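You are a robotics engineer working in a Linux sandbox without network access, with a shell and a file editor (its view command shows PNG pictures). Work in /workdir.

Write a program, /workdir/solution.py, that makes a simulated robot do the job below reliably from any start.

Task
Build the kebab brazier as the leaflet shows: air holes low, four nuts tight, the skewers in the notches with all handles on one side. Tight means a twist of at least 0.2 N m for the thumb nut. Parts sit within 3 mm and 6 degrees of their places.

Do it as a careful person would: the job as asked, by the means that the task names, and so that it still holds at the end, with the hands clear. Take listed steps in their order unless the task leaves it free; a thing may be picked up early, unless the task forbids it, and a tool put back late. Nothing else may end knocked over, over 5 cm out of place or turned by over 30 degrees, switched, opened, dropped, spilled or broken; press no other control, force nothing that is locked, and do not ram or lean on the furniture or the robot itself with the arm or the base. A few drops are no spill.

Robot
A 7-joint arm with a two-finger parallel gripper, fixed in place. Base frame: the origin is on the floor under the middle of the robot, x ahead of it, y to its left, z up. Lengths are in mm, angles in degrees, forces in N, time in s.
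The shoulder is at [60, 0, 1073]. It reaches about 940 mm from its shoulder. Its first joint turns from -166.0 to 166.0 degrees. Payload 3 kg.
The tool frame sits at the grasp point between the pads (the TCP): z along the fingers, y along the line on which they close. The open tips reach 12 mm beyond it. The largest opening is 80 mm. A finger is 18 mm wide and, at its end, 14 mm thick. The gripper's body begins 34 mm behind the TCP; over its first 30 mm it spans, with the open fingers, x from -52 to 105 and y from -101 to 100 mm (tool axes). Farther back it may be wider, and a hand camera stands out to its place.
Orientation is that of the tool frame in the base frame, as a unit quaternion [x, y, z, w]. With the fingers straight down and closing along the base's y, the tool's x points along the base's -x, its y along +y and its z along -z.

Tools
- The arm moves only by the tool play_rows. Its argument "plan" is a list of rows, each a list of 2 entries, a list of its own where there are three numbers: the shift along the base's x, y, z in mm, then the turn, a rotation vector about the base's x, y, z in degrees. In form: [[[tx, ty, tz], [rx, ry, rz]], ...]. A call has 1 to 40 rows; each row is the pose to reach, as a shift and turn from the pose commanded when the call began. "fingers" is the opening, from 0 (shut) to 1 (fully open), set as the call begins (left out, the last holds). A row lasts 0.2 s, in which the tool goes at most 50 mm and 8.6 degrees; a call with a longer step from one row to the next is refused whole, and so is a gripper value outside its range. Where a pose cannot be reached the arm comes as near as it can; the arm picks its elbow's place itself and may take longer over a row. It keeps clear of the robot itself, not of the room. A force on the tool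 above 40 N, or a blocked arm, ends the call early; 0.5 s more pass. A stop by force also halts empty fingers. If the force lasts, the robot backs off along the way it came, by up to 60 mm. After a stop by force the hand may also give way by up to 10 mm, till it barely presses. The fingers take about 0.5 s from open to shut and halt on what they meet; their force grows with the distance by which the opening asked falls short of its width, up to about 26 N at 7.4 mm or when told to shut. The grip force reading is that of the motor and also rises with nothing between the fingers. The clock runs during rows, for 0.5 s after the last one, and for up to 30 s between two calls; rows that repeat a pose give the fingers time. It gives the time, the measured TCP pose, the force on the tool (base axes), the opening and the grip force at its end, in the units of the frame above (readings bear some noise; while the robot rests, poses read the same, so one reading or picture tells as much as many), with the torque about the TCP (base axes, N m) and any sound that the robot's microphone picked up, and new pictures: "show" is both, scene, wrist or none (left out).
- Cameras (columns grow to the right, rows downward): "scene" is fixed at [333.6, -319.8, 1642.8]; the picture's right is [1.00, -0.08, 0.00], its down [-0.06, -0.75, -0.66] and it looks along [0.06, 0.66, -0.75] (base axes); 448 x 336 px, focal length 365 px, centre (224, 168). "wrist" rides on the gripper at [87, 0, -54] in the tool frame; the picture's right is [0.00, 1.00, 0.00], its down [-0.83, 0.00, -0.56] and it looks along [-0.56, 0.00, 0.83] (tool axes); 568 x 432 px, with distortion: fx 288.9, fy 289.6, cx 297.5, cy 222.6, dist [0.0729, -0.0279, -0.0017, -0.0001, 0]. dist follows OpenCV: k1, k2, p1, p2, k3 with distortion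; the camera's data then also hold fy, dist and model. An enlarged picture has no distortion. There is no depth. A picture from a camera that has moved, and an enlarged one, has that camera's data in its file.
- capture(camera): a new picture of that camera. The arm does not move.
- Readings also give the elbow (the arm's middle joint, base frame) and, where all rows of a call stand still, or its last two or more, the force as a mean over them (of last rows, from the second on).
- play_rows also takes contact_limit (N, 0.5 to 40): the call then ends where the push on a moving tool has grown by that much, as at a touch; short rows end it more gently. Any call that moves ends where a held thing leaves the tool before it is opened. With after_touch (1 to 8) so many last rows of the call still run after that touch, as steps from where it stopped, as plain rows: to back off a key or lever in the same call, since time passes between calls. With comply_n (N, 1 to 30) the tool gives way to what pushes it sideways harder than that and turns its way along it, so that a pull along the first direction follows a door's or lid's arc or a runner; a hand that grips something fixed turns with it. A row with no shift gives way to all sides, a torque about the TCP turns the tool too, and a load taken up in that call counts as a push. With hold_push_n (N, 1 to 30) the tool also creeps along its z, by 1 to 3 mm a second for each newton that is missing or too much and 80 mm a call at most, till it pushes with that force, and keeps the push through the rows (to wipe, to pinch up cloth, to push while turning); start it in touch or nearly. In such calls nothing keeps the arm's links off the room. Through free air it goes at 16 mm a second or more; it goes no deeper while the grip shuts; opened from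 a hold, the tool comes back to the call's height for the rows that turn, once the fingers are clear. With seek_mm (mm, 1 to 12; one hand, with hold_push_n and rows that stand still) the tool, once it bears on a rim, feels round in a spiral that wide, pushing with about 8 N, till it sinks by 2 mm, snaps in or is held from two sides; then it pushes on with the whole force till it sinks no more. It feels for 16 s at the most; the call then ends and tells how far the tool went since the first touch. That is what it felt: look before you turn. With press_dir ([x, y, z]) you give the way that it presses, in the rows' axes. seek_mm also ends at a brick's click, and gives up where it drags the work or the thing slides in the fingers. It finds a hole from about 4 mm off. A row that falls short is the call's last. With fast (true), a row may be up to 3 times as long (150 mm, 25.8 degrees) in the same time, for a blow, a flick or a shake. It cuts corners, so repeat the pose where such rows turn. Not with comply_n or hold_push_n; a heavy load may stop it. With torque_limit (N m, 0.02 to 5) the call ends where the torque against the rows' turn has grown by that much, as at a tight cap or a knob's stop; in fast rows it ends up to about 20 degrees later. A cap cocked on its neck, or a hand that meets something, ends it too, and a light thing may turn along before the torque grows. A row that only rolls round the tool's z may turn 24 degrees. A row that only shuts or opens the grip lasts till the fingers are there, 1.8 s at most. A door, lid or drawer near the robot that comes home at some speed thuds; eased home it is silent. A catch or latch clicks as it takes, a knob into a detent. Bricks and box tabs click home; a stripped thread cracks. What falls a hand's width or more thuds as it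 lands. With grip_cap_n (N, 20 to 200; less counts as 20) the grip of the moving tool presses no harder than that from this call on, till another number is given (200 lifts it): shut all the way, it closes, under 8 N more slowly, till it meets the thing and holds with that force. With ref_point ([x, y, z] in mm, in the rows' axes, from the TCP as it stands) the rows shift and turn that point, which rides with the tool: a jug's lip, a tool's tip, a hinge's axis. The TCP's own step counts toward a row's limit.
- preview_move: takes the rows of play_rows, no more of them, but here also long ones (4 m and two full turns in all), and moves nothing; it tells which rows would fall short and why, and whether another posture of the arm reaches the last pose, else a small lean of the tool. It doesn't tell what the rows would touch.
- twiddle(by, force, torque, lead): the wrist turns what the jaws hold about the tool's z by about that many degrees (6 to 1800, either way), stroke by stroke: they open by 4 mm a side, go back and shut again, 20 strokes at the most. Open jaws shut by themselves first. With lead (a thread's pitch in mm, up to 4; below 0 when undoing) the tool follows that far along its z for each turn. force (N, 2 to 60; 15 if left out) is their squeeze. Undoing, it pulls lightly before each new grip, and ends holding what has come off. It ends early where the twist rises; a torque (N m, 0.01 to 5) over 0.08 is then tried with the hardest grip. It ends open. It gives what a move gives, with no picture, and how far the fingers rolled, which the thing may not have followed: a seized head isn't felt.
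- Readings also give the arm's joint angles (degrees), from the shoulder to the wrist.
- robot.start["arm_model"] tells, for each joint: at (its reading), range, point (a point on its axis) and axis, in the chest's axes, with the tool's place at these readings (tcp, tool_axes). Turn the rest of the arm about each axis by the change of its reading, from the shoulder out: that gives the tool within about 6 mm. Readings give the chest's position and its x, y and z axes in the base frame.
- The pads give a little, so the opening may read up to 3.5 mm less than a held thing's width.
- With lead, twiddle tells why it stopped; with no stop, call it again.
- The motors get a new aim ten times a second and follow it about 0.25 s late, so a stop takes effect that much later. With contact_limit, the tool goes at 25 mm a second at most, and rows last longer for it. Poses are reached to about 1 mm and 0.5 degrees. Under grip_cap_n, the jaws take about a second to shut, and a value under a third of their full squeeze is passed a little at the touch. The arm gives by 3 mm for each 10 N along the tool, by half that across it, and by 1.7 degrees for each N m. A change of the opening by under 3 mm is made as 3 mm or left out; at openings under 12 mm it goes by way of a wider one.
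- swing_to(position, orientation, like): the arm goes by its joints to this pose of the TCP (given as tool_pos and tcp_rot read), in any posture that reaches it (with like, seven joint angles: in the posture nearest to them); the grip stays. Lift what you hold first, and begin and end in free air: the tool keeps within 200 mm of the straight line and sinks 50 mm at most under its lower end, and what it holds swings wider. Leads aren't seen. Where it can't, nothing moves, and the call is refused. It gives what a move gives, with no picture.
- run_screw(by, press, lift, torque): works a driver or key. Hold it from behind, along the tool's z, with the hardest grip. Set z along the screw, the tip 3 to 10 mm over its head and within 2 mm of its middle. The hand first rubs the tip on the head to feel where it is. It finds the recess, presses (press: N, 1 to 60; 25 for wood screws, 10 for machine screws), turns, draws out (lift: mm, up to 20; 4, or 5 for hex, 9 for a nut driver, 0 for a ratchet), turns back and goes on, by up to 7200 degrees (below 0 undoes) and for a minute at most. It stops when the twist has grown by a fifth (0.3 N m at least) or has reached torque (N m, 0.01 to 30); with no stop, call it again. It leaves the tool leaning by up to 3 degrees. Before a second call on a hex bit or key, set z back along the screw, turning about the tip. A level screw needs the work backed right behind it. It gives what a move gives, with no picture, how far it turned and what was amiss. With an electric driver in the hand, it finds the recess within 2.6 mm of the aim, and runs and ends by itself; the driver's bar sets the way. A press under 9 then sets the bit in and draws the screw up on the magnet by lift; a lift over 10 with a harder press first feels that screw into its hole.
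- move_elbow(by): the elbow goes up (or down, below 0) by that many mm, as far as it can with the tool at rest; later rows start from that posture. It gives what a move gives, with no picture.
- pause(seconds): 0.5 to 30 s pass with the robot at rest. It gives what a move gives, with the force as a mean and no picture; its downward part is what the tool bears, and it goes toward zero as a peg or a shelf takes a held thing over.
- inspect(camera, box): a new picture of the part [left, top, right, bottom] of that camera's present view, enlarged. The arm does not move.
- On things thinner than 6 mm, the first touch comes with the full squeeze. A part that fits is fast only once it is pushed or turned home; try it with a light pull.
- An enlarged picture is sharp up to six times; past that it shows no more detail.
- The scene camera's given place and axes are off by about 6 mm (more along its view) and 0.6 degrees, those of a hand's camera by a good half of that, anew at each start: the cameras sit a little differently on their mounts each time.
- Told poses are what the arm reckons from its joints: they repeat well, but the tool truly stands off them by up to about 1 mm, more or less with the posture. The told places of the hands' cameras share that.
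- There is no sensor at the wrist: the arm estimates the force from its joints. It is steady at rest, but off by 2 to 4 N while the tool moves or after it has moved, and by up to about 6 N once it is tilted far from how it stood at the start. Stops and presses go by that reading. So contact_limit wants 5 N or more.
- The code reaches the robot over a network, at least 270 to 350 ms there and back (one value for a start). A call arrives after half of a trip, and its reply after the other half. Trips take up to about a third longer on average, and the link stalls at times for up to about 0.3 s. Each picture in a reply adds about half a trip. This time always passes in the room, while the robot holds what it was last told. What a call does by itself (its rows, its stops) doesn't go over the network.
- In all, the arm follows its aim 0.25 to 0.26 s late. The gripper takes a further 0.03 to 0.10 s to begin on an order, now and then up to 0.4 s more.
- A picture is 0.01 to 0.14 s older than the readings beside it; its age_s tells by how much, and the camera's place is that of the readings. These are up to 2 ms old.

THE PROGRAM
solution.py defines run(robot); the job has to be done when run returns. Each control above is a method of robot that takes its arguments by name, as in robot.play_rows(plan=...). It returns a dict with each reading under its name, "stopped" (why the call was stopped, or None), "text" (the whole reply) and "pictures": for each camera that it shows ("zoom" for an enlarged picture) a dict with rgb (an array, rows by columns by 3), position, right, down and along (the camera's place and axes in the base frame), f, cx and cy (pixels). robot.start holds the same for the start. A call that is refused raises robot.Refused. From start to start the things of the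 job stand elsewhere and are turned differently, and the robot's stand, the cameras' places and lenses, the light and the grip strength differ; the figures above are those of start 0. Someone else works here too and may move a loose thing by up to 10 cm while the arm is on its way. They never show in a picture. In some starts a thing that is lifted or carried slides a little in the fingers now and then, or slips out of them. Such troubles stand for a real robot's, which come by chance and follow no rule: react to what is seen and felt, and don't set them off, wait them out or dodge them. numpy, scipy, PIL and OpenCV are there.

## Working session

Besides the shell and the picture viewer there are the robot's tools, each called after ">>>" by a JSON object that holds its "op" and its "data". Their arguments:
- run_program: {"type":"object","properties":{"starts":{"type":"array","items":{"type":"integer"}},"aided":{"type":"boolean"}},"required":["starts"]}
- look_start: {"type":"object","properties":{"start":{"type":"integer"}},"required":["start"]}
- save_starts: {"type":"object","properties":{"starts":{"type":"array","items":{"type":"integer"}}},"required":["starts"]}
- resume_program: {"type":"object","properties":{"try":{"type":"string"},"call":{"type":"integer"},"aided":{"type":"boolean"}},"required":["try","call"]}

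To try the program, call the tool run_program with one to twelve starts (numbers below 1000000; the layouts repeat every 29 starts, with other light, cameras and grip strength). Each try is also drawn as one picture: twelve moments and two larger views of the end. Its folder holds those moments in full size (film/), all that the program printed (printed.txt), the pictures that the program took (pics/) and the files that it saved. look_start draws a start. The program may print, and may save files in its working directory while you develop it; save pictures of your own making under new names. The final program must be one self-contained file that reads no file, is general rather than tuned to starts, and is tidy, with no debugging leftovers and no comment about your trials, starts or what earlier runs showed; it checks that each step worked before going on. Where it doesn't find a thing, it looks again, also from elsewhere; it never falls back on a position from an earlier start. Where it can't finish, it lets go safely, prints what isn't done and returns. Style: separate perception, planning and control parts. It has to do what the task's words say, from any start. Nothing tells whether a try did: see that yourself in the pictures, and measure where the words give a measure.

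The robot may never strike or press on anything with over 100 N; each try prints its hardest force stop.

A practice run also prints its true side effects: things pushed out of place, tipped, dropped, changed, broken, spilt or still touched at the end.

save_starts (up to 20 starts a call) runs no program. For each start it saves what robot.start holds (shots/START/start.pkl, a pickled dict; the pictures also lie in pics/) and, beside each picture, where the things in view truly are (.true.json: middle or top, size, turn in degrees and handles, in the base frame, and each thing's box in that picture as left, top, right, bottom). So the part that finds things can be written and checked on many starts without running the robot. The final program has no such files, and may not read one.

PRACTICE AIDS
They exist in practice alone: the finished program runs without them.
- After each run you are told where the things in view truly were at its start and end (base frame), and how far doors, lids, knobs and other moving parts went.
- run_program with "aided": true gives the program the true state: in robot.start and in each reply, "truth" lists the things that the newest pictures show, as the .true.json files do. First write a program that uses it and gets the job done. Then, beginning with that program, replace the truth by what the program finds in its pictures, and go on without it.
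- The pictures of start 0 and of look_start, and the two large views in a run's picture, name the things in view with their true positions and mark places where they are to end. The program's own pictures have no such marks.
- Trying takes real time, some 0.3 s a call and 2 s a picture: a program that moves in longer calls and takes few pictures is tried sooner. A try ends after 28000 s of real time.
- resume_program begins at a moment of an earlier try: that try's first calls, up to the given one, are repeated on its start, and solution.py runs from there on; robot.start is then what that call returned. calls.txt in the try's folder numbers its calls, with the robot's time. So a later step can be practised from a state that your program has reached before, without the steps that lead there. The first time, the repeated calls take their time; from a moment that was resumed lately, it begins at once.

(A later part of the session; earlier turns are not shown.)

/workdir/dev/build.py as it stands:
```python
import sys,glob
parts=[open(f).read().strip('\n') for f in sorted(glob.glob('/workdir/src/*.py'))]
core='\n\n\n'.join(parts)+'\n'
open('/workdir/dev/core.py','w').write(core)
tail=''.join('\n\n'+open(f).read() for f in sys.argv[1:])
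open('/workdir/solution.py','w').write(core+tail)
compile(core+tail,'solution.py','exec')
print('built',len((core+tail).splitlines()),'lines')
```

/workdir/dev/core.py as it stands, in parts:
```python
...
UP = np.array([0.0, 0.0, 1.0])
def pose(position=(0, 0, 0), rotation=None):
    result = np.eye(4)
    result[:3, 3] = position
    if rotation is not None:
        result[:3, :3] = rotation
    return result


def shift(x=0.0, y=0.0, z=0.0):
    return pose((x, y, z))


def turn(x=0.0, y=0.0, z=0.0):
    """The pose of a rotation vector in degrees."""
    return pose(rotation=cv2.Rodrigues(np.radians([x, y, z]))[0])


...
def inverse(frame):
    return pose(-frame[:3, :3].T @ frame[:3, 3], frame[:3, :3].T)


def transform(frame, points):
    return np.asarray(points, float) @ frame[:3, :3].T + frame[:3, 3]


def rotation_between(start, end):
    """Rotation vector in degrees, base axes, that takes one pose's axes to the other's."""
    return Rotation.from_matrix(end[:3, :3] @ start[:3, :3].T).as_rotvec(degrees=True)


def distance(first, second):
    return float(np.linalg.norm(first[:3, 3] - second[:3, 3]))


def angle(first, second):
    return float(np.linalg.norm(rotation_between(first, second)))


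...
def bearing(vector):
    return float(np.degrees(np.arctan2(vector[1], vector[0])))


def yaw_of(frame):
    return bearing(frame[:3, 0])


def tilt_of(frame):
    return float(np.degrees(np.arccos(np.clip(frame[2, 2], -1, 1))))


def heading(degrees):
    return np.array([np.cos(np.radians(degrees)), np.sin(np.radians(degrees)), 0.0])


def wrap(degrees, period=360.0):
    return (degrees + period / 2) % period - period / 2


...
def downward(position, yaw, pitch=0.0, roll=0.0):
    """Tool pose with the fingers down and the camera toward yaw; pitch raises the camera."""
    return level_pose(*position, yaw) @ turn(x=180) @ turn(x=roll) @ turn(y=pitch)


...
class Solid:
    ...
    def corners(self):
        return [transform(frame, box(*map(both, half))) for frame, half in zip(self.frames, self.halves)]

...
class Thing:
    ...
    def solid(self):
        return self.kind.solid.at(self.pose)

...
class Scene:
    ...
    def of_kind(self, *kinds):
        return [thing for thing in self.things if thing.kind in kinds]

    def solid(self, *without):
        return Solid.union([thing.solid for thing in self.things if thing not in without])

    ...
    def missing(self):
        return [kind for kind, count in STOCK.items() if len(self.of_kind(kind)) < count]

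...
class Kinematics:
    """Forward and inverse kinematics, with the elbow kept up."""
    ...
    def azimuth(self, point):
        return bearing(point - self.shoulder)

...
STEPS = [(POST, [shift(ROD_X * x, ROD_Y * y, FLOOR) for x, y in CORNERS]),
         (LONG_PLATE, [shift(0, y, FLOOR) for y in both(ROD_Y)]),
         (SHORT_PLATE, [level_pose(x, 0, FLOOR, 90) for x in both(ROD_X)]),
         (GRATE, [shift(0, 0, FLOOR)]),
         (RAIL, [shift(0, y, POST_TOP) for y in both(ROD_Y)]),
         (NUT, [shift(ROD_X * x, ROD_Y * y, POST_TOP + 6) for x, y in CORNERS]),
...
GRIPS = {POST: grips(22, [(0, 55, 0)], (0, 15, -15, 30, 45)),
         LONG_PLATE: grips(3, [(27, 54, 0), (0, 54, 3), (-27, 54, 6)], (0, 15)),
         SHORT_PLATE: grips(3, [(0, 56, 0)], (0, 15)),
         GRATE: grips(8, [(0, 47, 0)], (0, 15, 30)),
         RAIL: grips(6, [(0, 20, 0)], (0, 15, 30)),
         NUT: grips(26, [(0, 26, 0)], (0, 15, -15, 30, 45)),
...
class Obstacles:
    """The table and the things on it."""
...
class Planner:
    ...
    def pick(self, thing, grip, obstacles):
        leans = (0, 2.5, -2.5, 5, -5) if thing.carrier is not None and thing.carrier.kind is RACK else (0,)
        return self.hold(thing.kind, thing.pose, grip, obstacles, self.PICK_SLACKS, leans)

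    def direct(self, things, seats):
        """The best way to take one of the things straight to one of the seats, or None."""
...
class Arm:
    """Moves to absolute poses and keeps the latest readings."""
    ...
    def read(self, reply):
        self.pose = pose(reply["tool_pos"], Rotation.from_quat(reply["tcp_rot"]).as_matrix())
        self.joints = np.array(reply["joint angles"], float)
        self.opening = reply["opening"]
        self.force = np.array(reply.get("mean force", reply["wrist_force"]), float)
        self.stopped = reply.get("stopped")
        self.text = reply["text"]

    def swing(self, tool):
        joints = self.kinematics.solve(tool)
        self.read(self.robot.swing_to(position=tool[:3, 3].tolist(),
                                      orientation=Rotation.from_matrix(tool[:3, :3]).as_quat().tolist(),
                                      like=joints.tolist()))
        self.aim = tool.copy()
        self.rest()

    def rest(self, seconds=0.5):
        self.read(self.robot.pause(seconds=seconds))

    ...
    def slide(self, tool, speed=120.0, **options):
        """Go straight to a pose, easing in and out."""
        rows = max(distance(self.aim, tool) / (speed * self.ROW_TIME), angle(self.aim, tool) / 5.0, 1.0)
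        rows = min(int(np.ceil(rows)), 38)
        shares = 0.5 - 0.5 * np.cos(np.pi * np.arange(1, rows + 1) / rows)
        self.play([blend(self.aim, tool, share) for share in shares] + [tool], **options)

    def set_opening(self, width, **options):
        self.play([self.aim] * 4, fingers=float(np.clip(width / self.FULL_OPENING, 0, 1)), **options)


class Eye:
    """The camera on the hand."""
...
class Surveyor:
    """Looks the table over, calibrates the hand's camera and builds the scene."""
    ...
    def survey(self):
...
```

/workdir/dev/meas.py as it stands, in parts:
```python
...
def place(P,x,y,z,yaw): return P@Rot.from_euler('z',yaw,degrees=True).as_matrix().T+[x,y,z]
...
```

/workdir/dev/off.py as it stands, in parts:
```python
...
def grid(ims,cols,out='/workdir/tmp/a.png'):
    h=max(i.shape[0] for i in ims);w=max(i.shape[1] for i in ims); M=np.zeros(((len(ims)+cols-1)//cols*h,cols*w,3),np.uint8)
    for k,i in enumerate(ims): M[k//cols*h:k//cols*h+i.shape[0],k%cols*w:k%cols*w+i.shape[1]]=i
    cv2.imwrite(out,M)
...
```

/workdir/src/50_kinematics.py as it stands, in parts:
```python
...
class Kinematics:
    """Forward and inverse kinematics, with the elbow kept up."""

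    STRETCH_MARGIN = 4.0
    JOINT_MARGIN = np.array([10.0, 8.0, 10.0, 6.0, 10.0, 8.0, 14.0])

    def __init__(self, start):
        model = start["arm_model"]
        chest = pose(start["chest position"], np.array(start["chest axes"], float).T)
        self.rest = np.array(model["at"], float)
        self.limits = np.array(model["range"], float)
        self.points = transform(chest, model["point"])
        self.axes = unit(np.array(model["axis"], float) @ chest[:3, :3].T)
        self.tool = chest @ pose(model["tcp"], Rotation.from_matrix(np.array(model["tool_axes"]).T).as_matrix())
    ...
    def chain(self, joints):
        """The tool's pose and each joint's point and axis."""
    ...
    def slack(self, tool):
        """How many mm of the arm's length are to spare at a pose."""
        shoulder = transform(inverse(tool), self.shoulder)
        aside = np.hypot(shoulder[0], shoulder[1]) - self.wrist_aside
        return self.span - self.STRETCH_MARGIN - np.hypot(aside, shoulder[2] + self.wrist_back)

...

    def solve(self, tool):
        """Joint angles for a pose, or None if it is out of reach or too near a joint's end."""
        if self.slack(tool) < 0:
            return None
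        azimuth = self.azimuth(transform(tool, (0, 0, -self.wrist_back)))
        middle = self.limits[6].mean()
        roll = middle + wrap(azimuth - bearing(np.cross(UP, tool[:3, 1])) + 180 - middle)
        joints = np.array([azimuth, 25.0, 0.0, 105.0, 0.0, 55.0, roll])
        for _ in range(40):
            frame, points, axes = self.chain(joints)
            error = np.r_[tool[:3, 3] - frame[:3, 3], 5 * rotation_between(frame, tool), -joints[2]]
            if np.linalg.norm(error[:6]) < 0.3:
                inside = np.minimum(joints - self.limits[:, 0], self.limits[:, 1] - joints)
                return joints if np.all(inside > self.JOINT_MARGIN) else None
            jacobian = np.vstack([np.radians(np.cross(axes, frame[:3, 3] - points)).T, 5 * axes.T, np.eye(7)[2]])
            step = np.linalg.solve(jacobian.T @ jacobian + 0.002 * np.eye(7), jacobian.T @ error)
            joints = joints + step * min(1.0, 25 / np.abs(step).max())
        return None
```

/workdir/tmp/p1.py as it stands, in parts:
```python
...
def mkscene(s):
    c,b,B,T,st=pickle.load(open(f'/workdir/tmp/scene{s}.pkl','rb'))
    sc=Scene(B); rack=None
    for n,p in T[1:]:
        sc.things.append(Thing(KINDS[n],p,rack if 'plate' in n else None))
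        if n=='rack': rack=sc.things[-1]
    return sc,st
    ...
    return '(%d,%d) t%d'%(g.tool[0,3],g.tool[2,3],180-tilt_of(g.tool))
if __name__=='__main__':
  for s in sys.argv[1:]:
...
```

```bash
cd /workdir && cat > tmp/p2.py <<'EOF'
import sys; sys.path.insert(0,'/workdir/tmp')
from p1 import *
def top(sc,k,mark=()):
    im=np.full((520,900,3),255,np.uint8); Bi=inverse(sc.base.pose)
    f=lambda P:np.round(transform(Bi,P)[...,:2]*[.7,-.7]+[450,270]).astype(np.int32)
    for t in sc.things:
        for c in t.solid.corners(): cv2.polylines(im,[cv2.convexHull(f(c))],True,(0,0,255) if t in mark else (0,0,0),1,cv2.LINE_AA)
    cv2.circle(im,tuple(map(int,f(k.shoulder))),int(804*.7),(255,0,0),1)
    return im
if __name__=='__main__':
  ims=[]
  for s in sys.argv[1:]:
    sc,st=mkscene(s); k=Kinematics(st); pl=Planner(k,sc); bad=[]
    sc0,_=mkscene(s)
    for kind,seats in STEPS:
        seats=list(seats)
        while seats:
            loose=[t for t in sc.of_kind(kind) if t.carrier is not sc.base]
            p=pl.direct(loose,seats)
            if p is None:
                for t in loose:
                    bad.append(sc0.things[sc.things.index(t)])
                    print(s,kind.name,transform(inverse(sc.base.pose),t.pose[:3,3]),'tilt %.0f'%tilt_of(t.pose),'yaw-az %.0f'%wrap(yaw_of(t.pose)-k.azimuth(t.centre)),'picks',sum(pl.pick(t,g,Obstacles(sc)) is not None for g in GRIPS[kind]))
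                for t,x in zip(loose,seats): t.pose=sc.base.pose@x; t.carrier=sc.base
                break
            p.thing.pose=p.place.frame; p.thing.carrier=sc.base; seats=[x for x in seats if x is not p.seat]
    im=top(sc0,k,bad); cv2.putText(im,s,(10,30),0,1,(0,0,0),2); ims.append(im)
  grid(ims,2)
EOF
python3 tmp/p2.py 2 3 4 5 6 7 8 9
```

```text
2 nut [-23.19 121.69   0.  ] tilt 0 yaw-az -33 picks 0
2 skewer [474.06 -90.65  -1.43] tilt 5 yaw-az -142 picks 0
3 long plate [-318.48  135.51    5.  ] tilt 0 yaw-az -119 picks 0
3 skewer [175.43 -45.9    4.17] tilt 2 yaw-az 28 picks 0
4 nut [-18.7  146.41   0.  ] tilt 0 yaw-az -42 picks 1
4 nut [-174.64  -72.92    0.  ] tilt 0 yaw-az -48 picks 4
4 skewer [184.4   43.01  24.75] tilt 1 yaw-az 35 picks 0
5 nut [ -55.78 -106.35    0.  ] tilt 0 yaw-az -41 picks 2
5 skewer [461.34  57.1    1.67] tilt 4 yaw-az -162 picks 0
6 nut [  71.54 -119.17    0.  ] tilt 0 yaw-az -26 picks 3
6 skewer [172.02 -24.62   6.31] tilt 1 yaw-az 29 picks 0
7 skewer [473.81  14.48  -0.46] tilt 5 yaw-az 38 picks 0
8 post [-113.27  106.91    0.  ] tilt 0 yaw-az -57 picks 0
8 nut [-28.7  111.92   0.  ] tilt 0 yaw-az -43 picks 0
8 nut [ -82.73 -117.66    0.  ] tilt 0 yaw-az -38 picks 3
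9 nut [-81.97 169.95   0.  ] tilt 0 yaw-az -34 picks 2
9 skewer [205.02   2.47  23.4 ] tilt 0 yaw-az 27 picks 1
9 skewer [435.13  11.58   2.28] tilt 3 yaw-az -136 picks 0
```

View /workdir/tmp/a.png

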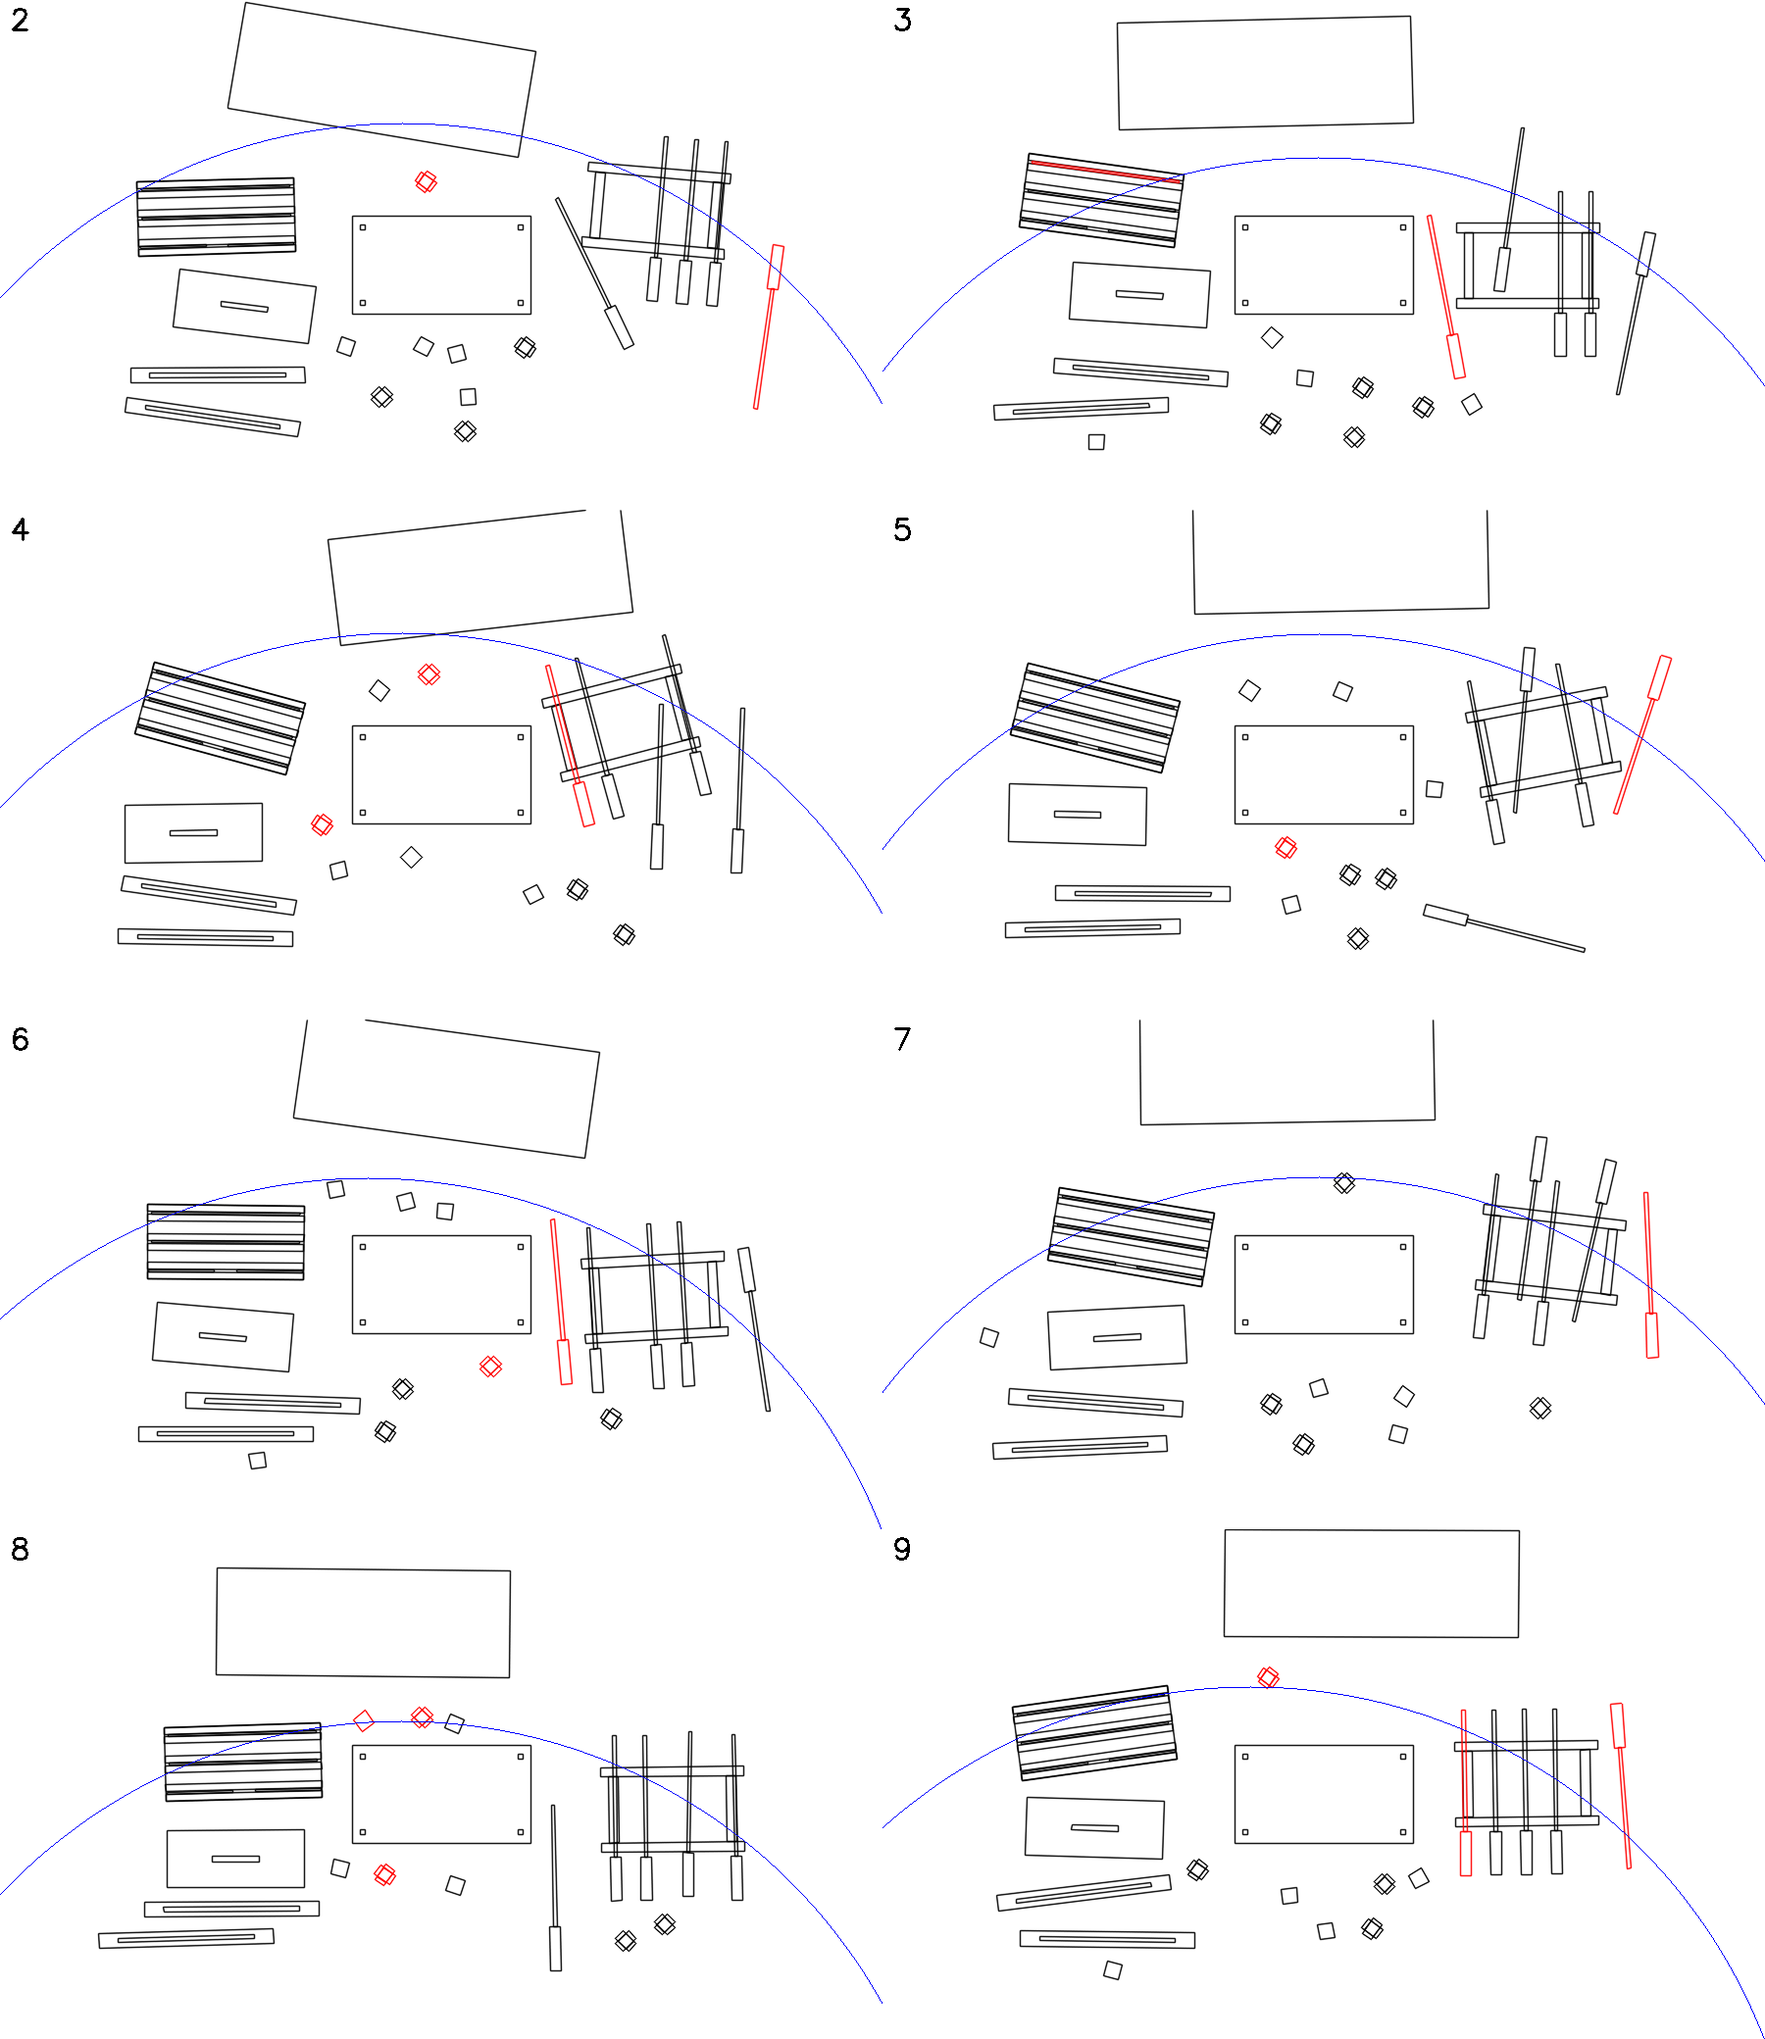

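```bash
cd /workdir && python3 - <<'EOF'
p='src/50_kinematics.py'; s=open(p).read()
a=s.index('    def solve(self, tool):')
s=s[:a]+'''    def leeway(self, joints):
        """How many degrees each joint may still turn."""
        return np.minimum(joints - self.limits[:, 0], self.limits[:, 1] - joints)

    def solve(self, tool):
        """Joint angles for a pose, or None if it is out of reach or too near a joint's end."""
        if self.slack(tool) < 0:
            return None
        azimuth = self.azimuth(transform(tool, (0, 0, -self.wrist_back)))
        plain = np.array([azimuth, 25.0, 0.0, 105.0, 0.0, 55.0, azimuth - bearing(np.cross(UP, tool[:3, 1])) + 180])
        for swivel in self.SWIVELS:
            joints = self.converge(tool, plain, swivel)
            if joints is None or np.all(self.leeway(joints) > self.JOINT_MARGIN):
                return joints
            plain = plain if swivel else joints
        return None

    def converge(self, tool, joints, swivel):
        for _ in range(40):
            frame, points, axes = self.chain(joints)
            error = np.r_[tool[:3, 3] - frame[:3, 3], 5 * rotation_between(frame, tool), swivel - joints[2]]
            if np.linalg.norm(error) < 0.3:
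                middle = self.limits[6].mean()
                return np.r_[joints[:6], middle + wrap(joints[6] - middle)]
            jacobian = np.vstack([np.radians(np.cross(axes, frame[:3, 3] - points)).T, 5 * axes.T, np.eye(7)[2]])
            step = np.linalg.solve(jacobian.T @ jacobian + 0.002 * np.eye(7), jacobian.T @ error)
            joints = joints + step * min(1.0, 25 / np.abs(step).max())
        return None
'''
s=s.replace('''    JOINT_MARGIN = np.array([10.0, 8.0, 10.0, 6.0, 10.0, 8.0, 14.0])
''','''    JOINT_MARGIN = np.array([10.0, 8.0, 10.0, 6.0, 10.0, 8.0, 8.0])
    SWIVELS = (0, 30, -30, 60, -60)
''').replace("with the elbow kept up.","with the elbow kept up unless the wrist needs it aside.")
open(p,'w').write(s)
EOF
cat > dev/tail_k.py <<'EOF'
import pickle
LOG=open('out.txt','w')
def P(*a): print(*a,file=LOG,flush=True)
np.set_printoptions(suppress=True,precision=1,linewidth=200)
def run(robot):
    arm=Arm(robot); eye=Eye(robot,arm); S=[]; f=eye.shoot; k=arm.kinematics
    def shoot(part=None):
        S.append(f(part)); return S[-1]
    eye.shoot=shoot
    try:
        sc=Surveyor(robot,arm,eye).survey(); print('missing',[k.name for k in sc.missing()],len(S))
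    finally:
        pickle.dump(dict(shots=[tuple(s) for s in S],start=dict(robot.start)),open('survey.pkl','wb'))
    az=k.azimuth(sc.base.centre)-38
    rng=np.random.default_rng()
    for i in range(4):
        r,y,p=rng.uniform(620,800),rng.uniform(18,72),rng.choice([0,15,30])
        t=downward(np.r_[k.shoulder[:2],960]+r*heading(az),az+y,p); q=k.solve(t); q2=k.solve(shift(z=-90)@t)
        P('r %.0f yaw %.0f pitch %d'%(r,y,p),q,q2)
        if q is None or q2 is None: continue
        try: arm.swing(t)
        except robot.Refused as e: P(' refused',e); continue
        P('   ',arm.joints,distance(arm.pose,t).__round__(1),angle(arm.pose,t).__round__(1))
        for z in (-90,0):
            arm.slide(shift(z=z)@t); P('   ',arm.joints,distance(arm.pose,arm.aim).__round__(1),angle(arm.pose,arm.aim).__round__(1),arm.stopped)
    t=sc.base.pose@downward((0,0,200),270); arm.swing(t); arm.set_opening(30); arm.slide(shift(z=-160)@t); arm.slide(shift(z=-175)@t,4,contact_limit=5)
    arm.rest(); P('touch',arm.pose[2,3],arm.force,'table',sc.table); arm.slide(t)
EOF
python3 dev/build.py dev/tail_k.py && python3 - <<'EOF'
import sys; sys.path.insert(0,'/workdir/tmp')
from p1 import *
sc,st=mkscene(0); k=Kinematics(st); print(k.limits.T,k.span,k.wrist_back,k.wrist_aside)
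for r in (500,650,760,800):
  for p in (0,30):
    print(r,p,[ (None if q is None else int(round(q[2]))) for q in [k.solve(downward(np.r_[k.shoulder[:2],770]+r*heading(30),30+y,p)) for y in range(10,85,5)]])
EOF
```

```text
built 1345 lines
[[-164.  -99. -164.    6. -164.  -33. -209.]
 [ 164.   99.  164.  174.  164.  179.  119.]] 719.3966336531458 206.95610254748726 88.00858832156011
500 0 [0, 0, 0, 30, 30, 30, 30, 30, -30, -30, -30, -30, 0, 0, 0]
500 30 [None, 0, 0, 0, 0, 0, 0, 0, 0, 0, 0, 0, 0, 0, 0]
650 0 [0, 0, 0, 30, 30, 30, 30, 60, -30, -30, -30, -30, 0, 0, 0]
650 30 [0, 0, 0, 0, 0, 0, 0, 0, 0, 0, 0, 0, 0, 0, 0]
760 0 [0, 0, 0, 30, 30, 60, 60, None, -60, -60, -30, -30, 0, 0, 0]
760 30 [30, 30, 30, 30, 0, 0, 0, 0, 0, 0, 0, 0, 0, 0, 0]
800 0 [None, None, None, None, None, None, None, None, None, None, None, None, None, None, None]
800 30 [30, 30, 30, 30, -30, 0, 0, 0, 0, 0, 0, 0, 0, 0, 0]
```

>>> {"op": "run_program", "data": {"starts": [10,11,12,13,14,15,16,17,18,19], "aided": true}}

```text
start 10: the program ran to its end; ended at 135 s after 62 calls; force stops 0; side effects: none; picture: runs/019_start10/film.png
truly, at the start (base frame, mm): corner post middle [457.0, 560.0, 771.0], turned 115.0 degrees; corner post middle [656.0, 512.0, 771.0], turned -118.0 degrees; corner post middle [502.0, 288.0, 771.0], turned -165.0 degrees; corner post middle [680.0, 473.0, 771.0], turned 61.0 degrees; long plate middle [386.0, 709.0, 775.0], turned -50.0 degrees; short plate middle [313.0, 731.0, 775.0], turned -50.0 degrees; notched rail middle [273.0, 383.0, 749.0], turned 139.0 degrees; long plate middle [418.0, 736.0, 775.0], turned -50.0 degrees; short plate middle [395.0, 633.0, 775.0], turned -50.0 degrees; notched rail middle [227.0, 510.0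, 749.0], turned -45.0 degrees; coal grate middle [285.0, 559.0, 766.0], turned -49.0 degrees; short skewer middle [850.0, 217.0, 766.0], turned 144.0 degrees; short skewer middle [740.0, 224.0, 764.0], turned -41.0 degrees; short skewer middle [792.0, 13.0, 746.0], turned 131.0 degrees; short skewer middle [639.0, 260.0, 746.0], turned -49.0 degrees; short skewer middle [840.0, 138.0, 764.0], turned -41.0 degrees
truly, at the end (base frame, mm): corner post middle [457.0, 560.0, 771.0], turned 115.0 degrees; corner post middle [656.0, 512.0, 771.0], turned -118.0 degrees; corner post middle [502.0, 288.0, 771.0], turned -165.0 degrees; corner post middle [680.0, 473.0, 771.0], turned 61.0 degrees; long plate middle [386.0, 709.0, 775.0], turned -50.0 degrees; notched rail middle [273.0, 383.0, 749.0], turned 139.0 degrees; long plate middle [418.0, 736.0, 775.0], turned -50.0 degrees; short plate middle [395.0, 633.0, 775.0], turned -50.0 degrees; notched rail middle [227.0, 510.0, 749.0], turned -45.0 degrees; coal grate middle [285.0, 559.0, 766.0], turned -49.0 degrees; short skewer middle [850.0, 217.0, 766.0], turned 144.0 degrees; short skewer middle [740.0, 224.0, 764.0], turned -41.0 degrees; short skewer middle [792.0, 13.0, 746.0], turned 131.0 degrees; short skewer middle [639.0, 260.0, 746.0], turned -49.0 degrees; short skewer middle [840.0, 138.0, 764.0], turned -41.0 degrees; thumb nut middle [420.0, 237.0, 753.0], turned 145.0 degrees
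missing [] 13

start 11: the program ran to its end; ended at 110 s after 58 calls; force stops 0; side effects: none; picture: runs/019_start11/film.png
truly, at the start (base frame, mm): corner post middle [409.0, 271.0, 771.0], turned 82.0 degrees; corner post middle [524.0, 172.0, 771.0], turned -107.0 degrees; corner post middle [451.0, 643.0, 771.0], turned 103.0 degrees; corner post middle [678.0, 482.0, 771.0], turned 85.0 degrees; long plate middle [326.0, 748.0, 775.0], turned -24.0 degrees; short plate middle [251.0, 736.0, 775.0], turned -24.0 degrees; notched rail middle [143.0, 533.0, 749.0], turned -47.0 degrees; long plate middle [343.0, 787.0, 775.0], turned -24.0 degrees; short plate middle [368.0, 684.0, 775.0], turned -24.0 degrees; notched rail middle [188.0, 558.0, 749.0], turned -48.0 degrees; coal grate middle [240.0, 615.0, 766.0], turned -45.0 degrees; short skewer middle [698.0, 345.0, 764.0], turned -55.0 degrees; short skewer middle [786.0, 297.0, 764.0], turned 128.0 degrees; short skewer middle [789.0, 85.0, 746.0], turned -58.0 degrees; short skewer middle [774.0, 237.0, 764.0], turned -55.0 degrees; short skewer middle [799.0, 201.0, 764.0], turned -55.0 degrees
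truly, at the end (base frame, mm): corner post middle [409.0, 271.0, 771.0], turned 82.0 degrees; corner post middle [524.0, 172.0, 771.0], turned -107.0 degrees; corner post middle [451.0, 643.0, 771.0], turned 103.0 degrees; corner post middle [678.0, 482.0, 771.0], turned 85.0 degrees; long plate middle [326.0, 748.0, 775.0], turned -24.0 degrees; short plate middle [251.0, 736.0, 775.0], turned -24.0 degrees; notched rail middle [143.0, 533.0, 749.0], turned -47.0 degrees; long plate middle [343.0, 787.0, 775.0], turned -24.0 degrees; short plate middle [368.0, 684.0, 775.0], turned -24.0 degrees; notched rail middle [188.0, 558.0, 749.0], turned -48.0 degrees; coal grate middle [240.0, 615.0, 766.0], turned -45.0 degrees; short skewer middle [698.0, 345.0, 764.0], turned -55.0 degrees; short skewer middle [786.0, 297.0, 764.0], turned 128.0 degrees; short skewer middle [789.0, 85.0, 746.0], turned -58.0 degrees; short skewer middle [774.0, 237.0, 764.0], turned -55.0 degrees; short skewer middle [799.0, 201.0, 764.0], turned -55.0 degrees
missing [] 13

start 12: the program ran to its end; ended at 118 s after 62 calls; force stops 0; side effects: none; picture: runs/019_start12/film.png
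truly, at the start (base frame, mm): corner post middle [449.0, 347.0, 771.0], turned -144.0 degrees; corner post middle [598.0, 647.0, 771.0], turned -10.0 degrees; corner post middle [481.0, 388.0, 771.0], turned 21.0 degrees; corner post middle [355.0, 519.0, 771.0], turned 173.0 degrees; long plate middle [396.0, 726.0, 775.0], turned -55.0 degrees; short plate middle [326.0, 755.0, 775.0], turned -55.0 degrees; notched rail middle [182.0, 549.0, 749.0], turned -40.0 degrees; long plate middle [431.0, 750.0, 775.0], turned -55.0 degrees; short plate middle [398.0, 650.0, 775.0], turned -55.0 degrees; notched rail middle [217.0, 592.0, 749.0], turned -45.0 degrees; coal grate middle [265.0, 656.0, 766.0], turned -41.0 degrees; short skewer middle [728.0, 389.0, 764.0], turned -58.0 degrees; short skewer middle [752.0, 352.0, 764.0], turned -58.0 degrees; short skewer middle [775.0, 314.0, 764.0], turned -58.0 degrees; short skewer middle [838.0, 157.0, 746.0], turned 62.0 degrees; short skewer middle [626.0, 141.0, 746.0], turned 41.0 degrees
truly, at the end (base frame, mm): corner post middle [449.0, 347.0, 771.0], turned -144.0 degrees; corner post middle [598.0, 647.0, 771.0], turned -10.0 degrees; corner post middle [481.0, 388.0, 771.0], turned 21.0 degrees; corner post middle [355.0, 519.0, 771.0], turned 173.0 degrees; long plate middle [396.0, 726.0, 775.0], turned -55.0 degrees; short plate middle [326.0, 755.0, 775.0], turned -55.0 degrees; notched rail middle [182.0, 549.0, 749.0], turned -40.0 degrees; long plate middle [431.0, 750.0, 775.0], turned -55.0 degrees; short plate middle [398.0, 650.0, 775.0], turned -55.0 degrees; notched rail middle [217.0, 592.0, 749.0], turned -45.0 degrees; coal grate middle [265.0, 656.0, 766.0], turned -41.0 degrees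; short skewer middle [728.0, 389.0, 764.0], turned -58.0 degrees; short skewer middle [752.0, 352.0, 764.0], turned -58.0 degrees; short skewer middle [775.0, 314.0, 764.0], turned -58.0 degrees; short skewer middle [838.0, 157.0, 746.0], turned 62.0 degrees; short skewer middle [626.0, 141.0, 746.0], turned 41.0 degrees
missing [] 13

start 13: the program ran to its end; ended at 124 s after 62 calls; force stops 0; side effects: none; picture: runs/019_start13/film.png
truly, at the start (base frame, mm): corner post middle [347.0, 425.0, 771.0], turned -71.0 degrees; corner post middle [522.0, 368.0, 771.0], turned 55.0 degrees; corner post middle [410.0, 486.0, 771.0], turned -42.0 degrees; corner post middle [356.0, 521.0, 771.0], turned 4.0 degrees; long plate middle [409.0, 716.0, 775.0], turned -45.0 degrees; short plate middle [334.0, 732.0, 775.0], turned -45.0 degrees; notched rail middle [139.0, 574.0, 749.0], turned -44.0 degrees; long plate middle [439.0, 745.0, 775.0], turned -45.0 degrees; short plate middle [424.0, 641.0, 775.0], turned -45.0 degrees; notched rail middle [186.0, 630.0, 749.0], turned -48.0 degrees; coal grate middle [280.0, 650.0, 766.0], turned -44.0 degrees; short skewer middle [701.0, 362.0, 764.0], turned -47.0 degrees; short skewer middle [891.0, 146.0, 746.0], turned -50.0 degrees; short skewer middle [761.0, 298.0, 764.0], turned -47.0 degrees; short skewer middle [791.0, 266.0, 764.0], turned -47.0 degrees; short skewer middle [828.0, 156.0, 746.0], turned 134.0 degrees
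truly, at the end (base frame, mm): corner post middle [347.0, 425.0, 771.0], turned -71.0 degrees; corner post middle [522.0, 368.0, 771.0], turned 55.0 degrees; corner post middle [410.0, 486.0, 771.0], turned -42.0 degrees; corner post middle [356.0, 521.0, 771.0], turned 4.0 degrees; long plate middle [409.0, 716.0, 775.0], turned -45.0 degrees; short plate middle [334.0, 732.0, 775.0], turned -45.0 degrees; notched rail middle [139.0, 574.0, 749.0], turned -44.0 degrees; long plate middle [439.0, 745.0, 775.0], turned -45.0 degrees; short plate middle [424.0, 641.0, 775.0], turned -45.0 degrees; notched rail middle [186.0, 630.0, 749.0], turned -48.0 degrees; coal grate middle [280.0, 650.0, 766.0], turned -44.0 degrees; short skewer middle [701.0, 362.0, 764.0], turned -47.0 degrees; short skewer middle [891.0, 146.0, 746.0], turned -50.0 degrees; short skewer middle [761.0, 298.0, 764.0], turned -47.0 degrees; short skewer middle [791.0, 266.0, 764.0], turned -47.0 degrees; short skewer middle [828.0, 156.0, 746.0], turned 134.0 degrees
missing [] 13

start 14: the program ran to its end; ended at 128 s after 62 calls; force stops 0; side effects: none; picture: runs/019_start14/film.png
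truly, at the start (base frame, mm): corner post middle [569.0, 2.0, 771.0], turned 26.0 degrees; corner post middle [591.0, -136.0, 771.0], turned -32.0 degrees; corner post middle [801.0, 142.0, 771.0], turned -15.0 degrees; corner post middle [628.0, -212.0, 771.0], turned 132.0 degrees; long plate middle [808.0, 304.0, 775.0], turned -113.0 degrees; short plate middle [794.0, 379.0, 775.0], turned -113.0 degrees; notched rail middle [502.0, 296.0, 749.0], turned -93.0 degrees; long plate middle [847.0, 288.0, 775.0], turned -113.0 degrees; short plate middle [745.0, 261.0, 775.0], turned -113.0 degrees; notched rail middle [557.0, 198.0, 749.0], turned -94.0 degrees; coal grate middle [650.0, 287.0, 766.0], turned -93.0 degrees; short skewer middle [692.0, -426.0, 765.0], turned -94.0 degrees; short skewer middle [741.0, -291.0, 764.0], turned -92.0 degrees; short skewer middle [740.0, -335.0, 764.0], turned -92.0 degrees; short skewer middle [738.0, -379.0, 764.0], turned -92.0 degrees; short skewer middle [672.0, -525.0, 746.0], turned -109.0 degrees
truly, at the end (base frame, mm): corner post middle [569.0, 2.0, 771.0], turned 26.0 degrees; corner post middle [591.0, -136.0, 771.0], turned -32.0 degrees; corner post middle [801.0, 142.0, 771.0], turned -15.0 degrees; corner post middle [628.0, -212.0, 771.0], turned 132.0 degrees; long plate middle [808.0, 304.0, 775.0], turned -113.0 degrees; short plate middle [794.0, 379.0, 775.0], turned -113.0 degrees; notched rail middle [502.0, 296.0, 749.0], turned -93.0 degrees; long plate middle [847.0, 288.0, 775.0], turned -113.0 degrees; short plate middle [745.0, 261.0, 775.0], turned -113.0 degrees; notched rail middle [557.0, 198.0, 749.0], turned -94.0 degrees; coal grate middle [650.0, 287.0, 766.0], turned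 -93.0 degrees; short skewer middle [692.0, -426.0, 765.0], turned -94.0 degrees; short skewer middle [741.0, -291.0, 764.0], turned -92.0 degrees; short skewer middle [740.0, -335.0, 764.0], turned -92.0 degrees; short skewer middle [738.0, -379.0, 764.0], turned -92.0 degrees; short skewer middle [672.0, -525.0, 746.0], turned -109.0 degrees
missing [] 13

start 15: the program ran to its end; ended at 133 s after 62 calls; force stops 0; side effects: none; picture: runs/019_start15/film.png
truly, at the start (base frame, mm): corner post middle [666.0, 585.0, 771.0], turned 39.0 degrees; corner post middle [652.0, 539.0, 771.0], turned 25.0 degrees; corner post middle [504.0, 366.0, 771.0], turned 0.0 degrees; corner post middle [496.0, 281.0, 771.0], turned 128.0 degrees; long plate middle [409.0, 735.0, 775.0], turned -22.0 degrees; short plate middle [334.0, 720.0, 775.0], turned -22.0 degrees; notched rail middle [180.0, 546.0, 749.0], turned -37.0 degrees; long plate middle [425.0, 774.0, 775.0], turned -22.0 degrees; short plate middle [452.0, 672.0, 775.0], turned -22.0 degrees; notched rail middle [230.0, 577.0, 749.0], turned -44.0 degrees; coal grate middle [253.0, 663.0, 766.0], turned -44.0 degrees; short skewer middle [678.0, 354.0, 764.0], turned -42.0 degrees; short skewer middle [711.0, 325.0, 764.0], turned -42.0 degrees; short skewer middle [744.0, 295.0, 764.0], turned -42.0 degrees; short skewer middle [777.0, 266.0, 764.0], turned -42.0 degrees; short skewer middle [856.0, 98.0, 746.0], turned -67.0 degrees
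truly, at the end (base frame, mm): corner post middle [666.0, 585.0, 771.0], turned 39.0 degrees; corner post middle [652.0, 539.0, 771.0], turned 25.0 degrees; corner post middle [504.0, 366.0, 771.0], turned 0.0 degrees; corner post middle [496.0, 281.0, 771.0], turned 128.0 degrees; long plate middle [409.0, 735.0, 775.0], turned -22.0 degrees; short plate middle [334.0, 720.0, 775.0], turned -22.0 degrees; notched rail middle [180.0, 546.0, 749.0], turned -37.0 degrees; long plate middle [425.0, 774.0, 775.0], turned -22.0 degrees; short plate middle [452.0, 672.0, 775.0], turned -22.0 degrees; notched rail middle [230.0, 577.0, 749.0], turned -44.0 degrees; coal grate middle [253.0, 663.0, 766.0], turned -44.0 degrees; short skewer middle [678.0, 354.0, 764.0], turned -42.0 degrees; short skewer middle [711.0, 325.0, 764.0], turned -42.0 degrees; short skewer middle [744.0, 295.0, 764.0], turned -42.0 degrees; short skewer middle [856.0, 98.0, 746.0], turned -67.0 degrees; thumb nut middle [396.0, 466.0, 753.0], turned 48.0 degrees
missing [] 13

start 16: the program ran to its end; ended at 129 s after 62 calls; force stops 0; side effects: none; picture: runs/019_start16/film.png
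truly, at the start (base frame, mm): corner post middle [404.0, 297.0, 771.0], turned 173.0 degrees; corner post middle [488.0, 159.0, 771.0], turned -101.0 degrees; corner post middle [401.0, 229.0, 771.0], turned 47.0 degrees; corner post middle [613.0, 455.0, 771.0], turned -12.0 degrees; long plate middle [314.0, 709.0, 775.0], turned -36.0 degrees; short plate middle [237.0, 712.0, 775.0], turned -36.0 degrees; notched rail middle [102.0, 484.0, 749.0], turned -50.0 degrees; long plate middle [338.0, 743.0, 775.0], turned -36.0 degrees; short plate middle [341.0, 637.0, 775.0], turned -36.0 degrees; notched rail middle [167.0, 516.0, 749.0], turned -52.0 degrees; coal grate middle [215.0, 608.0, 766.0], turned -50.0 degrees; short skewer middle [630.0, 268.0, 764.0], turned -47.0 degrees; short skewer middle [660.0, 236.0, 764.0], turned -47.0 degrees; short skewer middle [690.0, 204.0, 764.0], turned -47.0 degrees; short skewer middle [722.0, 128.0, 768.0], turned -52.0 degrees; short skewer middle [814.0, 51.0, 746.0], turned -70.0 degrees
truly, at the end (base frame, mm): corner post middle [404.0, 297.0, 771.0], turned 173.0 degrees; corner post middle [488.0, 159.0, 771.0], turned -101.0 degrees; corner post middle [401.0, 229.0, 771.0], turned 47.0 degrees; corner post middle [613.0, 455.0, 771.0], turned -12.0 degrees; long plate middle [314.0, 709.0, 775.0], turned -36.0 degrees; short plate middle [237.0, 712.0, 775.0], turned -36.0 degrees; notched rail middle [102.0, 484.0, 749.0], turned -50.0 degrees; long plate middle [338.0, 743.0, 775.0], turned -36.0 degrees; short plate middle [341.0, 637.0, 775.0], turned -36.0 degrees; notched rail middle [167.0, 516.0, 749.0], turned -52.0 degrees; coal grate middle [215.0, 608.0, 766.0], turned -50.0 degrees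; short skewer middle [630.0, 268.0, 764.0], turned -47.0 degrees; short skewer middle [660.0, 236.0, 764.0], turned -47.0 degrees; short skewer middle [690.0, 204.0, 764.0], turned -47.0 degrees; short skewer middle [722.0, 128.0, 768.0], turned -52.0 degrees; short skewer middle [814.0, 51.0, 746.0], turned -70.0 degrees
missing [] 13

start 17: the program ran to its end; ended at 129 s after 62 calls; force stops 0; side effects: none; picture: runs/019_start17/film.png
truly, at the start (base frame, mm): corner post middle [300.0, 469.0, 771.0], turned -167.0 degrees; corner post middle [435.0, 189.0, 771.0], turned 70.0 degrees; corner post middle [223.0, 511.0, 771.0], turned 11.0 degrees; corner post middle [381.0, 326.0, 771.0], turned -178.0 degrees; long plate middle [379.0, 694.0, 775.0], turned -45.0 degrees; short plate middle [304.0, 710.0, 775.0], turned -45.0 degrees; notched rail middle [121.0, 532.0, 749.0], turned -47.0 degrees; long plate middle [409.0, 724.0, 775.0], turned -45.0 degrees; short plate middle [394.0, 619.0, 775.0], turned -45.0 degrees; notched rail middle [101.0, 638.0, 749.0], turned -51.0 degrees; coal grate middle [236.0, 649.0, 766.0], turned -50.0 degrees; short skewer middle [720.0, 301.0, 764.0], turned -52.0 degrees; short skewer middle [747.0, 266.0, 764.0], turned -52.0 degrees; short skewer middle [573.0, 78.0, 746.0], turned -148.0 degrees; short skewer middle [801.0, 196.0, 764.0], turned -52.0 degrees; short skewer middle [828.0, 162.0, 764.0], turned -52.0 degrees
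truly, at the end (base frame, mm): corner post middle [300.0, 469.0, 771.0], turned -167.0 degrees; corner post middle [435.0, 189.0, 771.0], turned 70.0 degrees; corner post middle [223.0, 511.0, 771.0], turned 11.0 degrees; corner post middle [381.0, 326.0, 771.0], turned -178.0 degrees; long plate middle [379.0, 694.0, 775.0], turned -45.0 degrees; short plate middle [304.0, 710.0, 775.0], turned -45.0 degrees; notched rail middle [121.0, 532.0, 749.0], turned -47.0 degrees; long plate middle [409.0, 724.0, 775.0], turned -45.0 degrees; short plate middle [394.0, 619.0, 775.0], turned -45.0 degrees; notched rail middle [101.0, 638.0, 749.0], turned -51.0 degrees; coal grate middle [236.0, 649.0, 766.0], turned -50.0 degrees; short skewer middle [720.0, 301.0, 764.0], turned -52.0 degrees; short skewer middle [747.0, 266.0, 764.0], turned -52.0 degrees; short skewer middle [573.0, 78.0, 746.0], turned -148.0 degrees; short skewer middle [801.0, 196.0, 764.0], turned -52.0 degrees; short skewer middle [828.0, 162.0, 764.0], turned -52.0 degrees
missing [] 13

start 18: the program ran to its end; ended at 124 s after 62 calls; force stops 0; side effects: none; picture: runs/019_start18/film.png
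truly, at the start (base frame, mm): corner post middle [475.0, 769.0, 771.0], turned 8.0 degrees; corner post middle [620.0, 626.0, 771.0], turned 62.0 degrees; corner post middle [421.0, 583.0, 771.0], turned -104.0 degrees; corner post middle [505.0, 266.0, 771.0], turned 51.0 degrees; long plate middle [361.0, 746.0, 775.0], turned -45.0 degrees; short plate middle [286.0, 762.0, 775.0], turned -45.0 degrees; notched rail middle [168.0, 545.0, 749.0], turned -46.0 degrees; long plate middle [391.0, 775.0, 775.0], turned -45.0 degrees; short plate middle [376.0, 671.0, 775.0], turned -45.0 degrees; notched rail middle [214.0, 608.0, 749.0], turned -45.0 degrees; coal grate middle [275.0, 648.0, 766.0], turned -44.0 degrees; short skewer middle [706.0, 373.0, 764.0], turned -56.0 degrees; short skewer middle [730.0, 337.0, 764.0], turned -56.0 degrees; short skewer middle [755.0, 300.0, 764.0], turned -56.0 degrees; short skewer middle [780.0, 264.0, 764.0], turned -56.0 degrees; short skewer middle [803.0, 130.0, 746.0], turned -86.0 degrees
truly, at the end (base frame, mm): corner post middle [475.0, 769.0, 771.0], turned 8.0 degrees; corner post middle [620.0, 626.0, 771.0], turned 62.0 degrees; corner post middle [421.0, 583.0, 771.0], turned -104.0 degrees; corner post middle [505.0, 266.0, 771.0], turned 51.0 degrees; long plate middle [361.0, 746.0, 775.0], turned -45.0 degrees; short plate middle [286.0, 762.0, 775.0], turned -45.0 degrees; notched rail middle [168.0, 545.0, 749.0], turned -46.0 degrees; long plate middle [391.0, 775.0, 775.0], turned -45.0 degrees; short plate middle [376.0, 671.0, 775.0], turned -45.0 degrees; notched rail middle [214.0, 608.0, 749.0], turned -45.0 degrees; coal grate middle [275.0, 648.0, 766.0], turned -44.0 degrees; short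 skewer middle [706.0, 373.0, 764.0], turned -56.0 degrees; short skewer middle [730.0, 337.0, 764.0], turned -56.0 degrees; short skewer middle [755.0, 300.0, 764.0], turned -56.0 degrees; short skewer middle [780.0, 264.0, 764.0], turned -56.0 degrees; short skewer middle [803.0, 130.0, 746.0], turned -86.0 degrees
missing [] 13

start 19: the program ran to its end; ended at 122 s after 62 calls; force stops 0; side effects: none; picture: runs/019_start19/film.png
truly, at the start (base frame, mm): corner post middle [402.0, 411.0, 771.0], turned -27.0 degrees; corner post middle [456.0, 288.0, 771.0], turned 173.0 degrees; corner post middle [781.0, 355.0, 771.0], turned -75.0 degrees; corner post middle [471.0, 349.0, 771.0], turned -28.0 degrees; long plate middle [420.0, 666.0, 775.0], turned -58.0 degrees; short plate middle [350.0, 698.0, 775.0], turned -58.0 degrees; notched rail middle [175.0, 487.0, 749.0], turned -44.0 degrees; long plate middle [455.0, 689.0, 775.0], turned -58.0 degrees; short plate middle [418.0, 590.0, 775.0], turned -58.0 degrees; notched rail middle [250.0, 485.0, 749.0], turned -41.0 degrees; coal grate middle [298.0, 575.0, 766.0], turned -53.0 degrees; short skewer middle [733.0, 221.0, 764.0], turned -45.0 degrees; short skewer middle [764.0, 190.0, 764.0], turned -45.0 degrees; short skewer middle [837.0, 184.0, 764.0], turned 135.0 degrees; short skewer middle [826.0, 128.0, 764.0], turned -45.0 degrees; short skewer middle [850.0, 25.0, 746.0], turned -50.0 degrees
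truly, at the end (base frame, mm): corner post middle [402.0, 411.0, 771.0], turned -27.0 degrees; corner post middle [456.0, 288.0, 771.0], turned 173.0 degrees; corner post middle [781.0, 355.0, 771.0], turned -75.0 degrees; corner post middle [471.0, 349.0, 771.0], turned -28.0 degrees; long plate middle [420.0, 666.0, 775.0], turned -58.0 degrees; notched rail middle [175.0, 487.0, 749.0], turned -44.0 degrees; long plate middle [455.0, 689.0, 775.0], turned -58.0 degrees; short plate middle [418.0, 590.0, 775.0], turned -58.0 degrees; notched rail middle [250.0, 485.0, 749.0], turned -41.0 degrees; coal grate middle [298.0, 575.0, 766.0], turned -53.0 degrees; short skewer middle [733.0, 221.0, 764.0], turned -45.0 degrees; short skewer middle [764.0, 190.0, 764.0], turned -45.0 degrees; short skewer middle [837.0, 184.0, 764.0], turned 135.0 degrees; short skewer middle [826.0, 128.0, 764.0], turned -45.0 degrees; short skewer middle [850.0, 25.0, 746.0], turned -50.0 degrees; thumb nut middle [488.0, 198.0, 753.0], turned -147.0 degrees
missing [] 13
```

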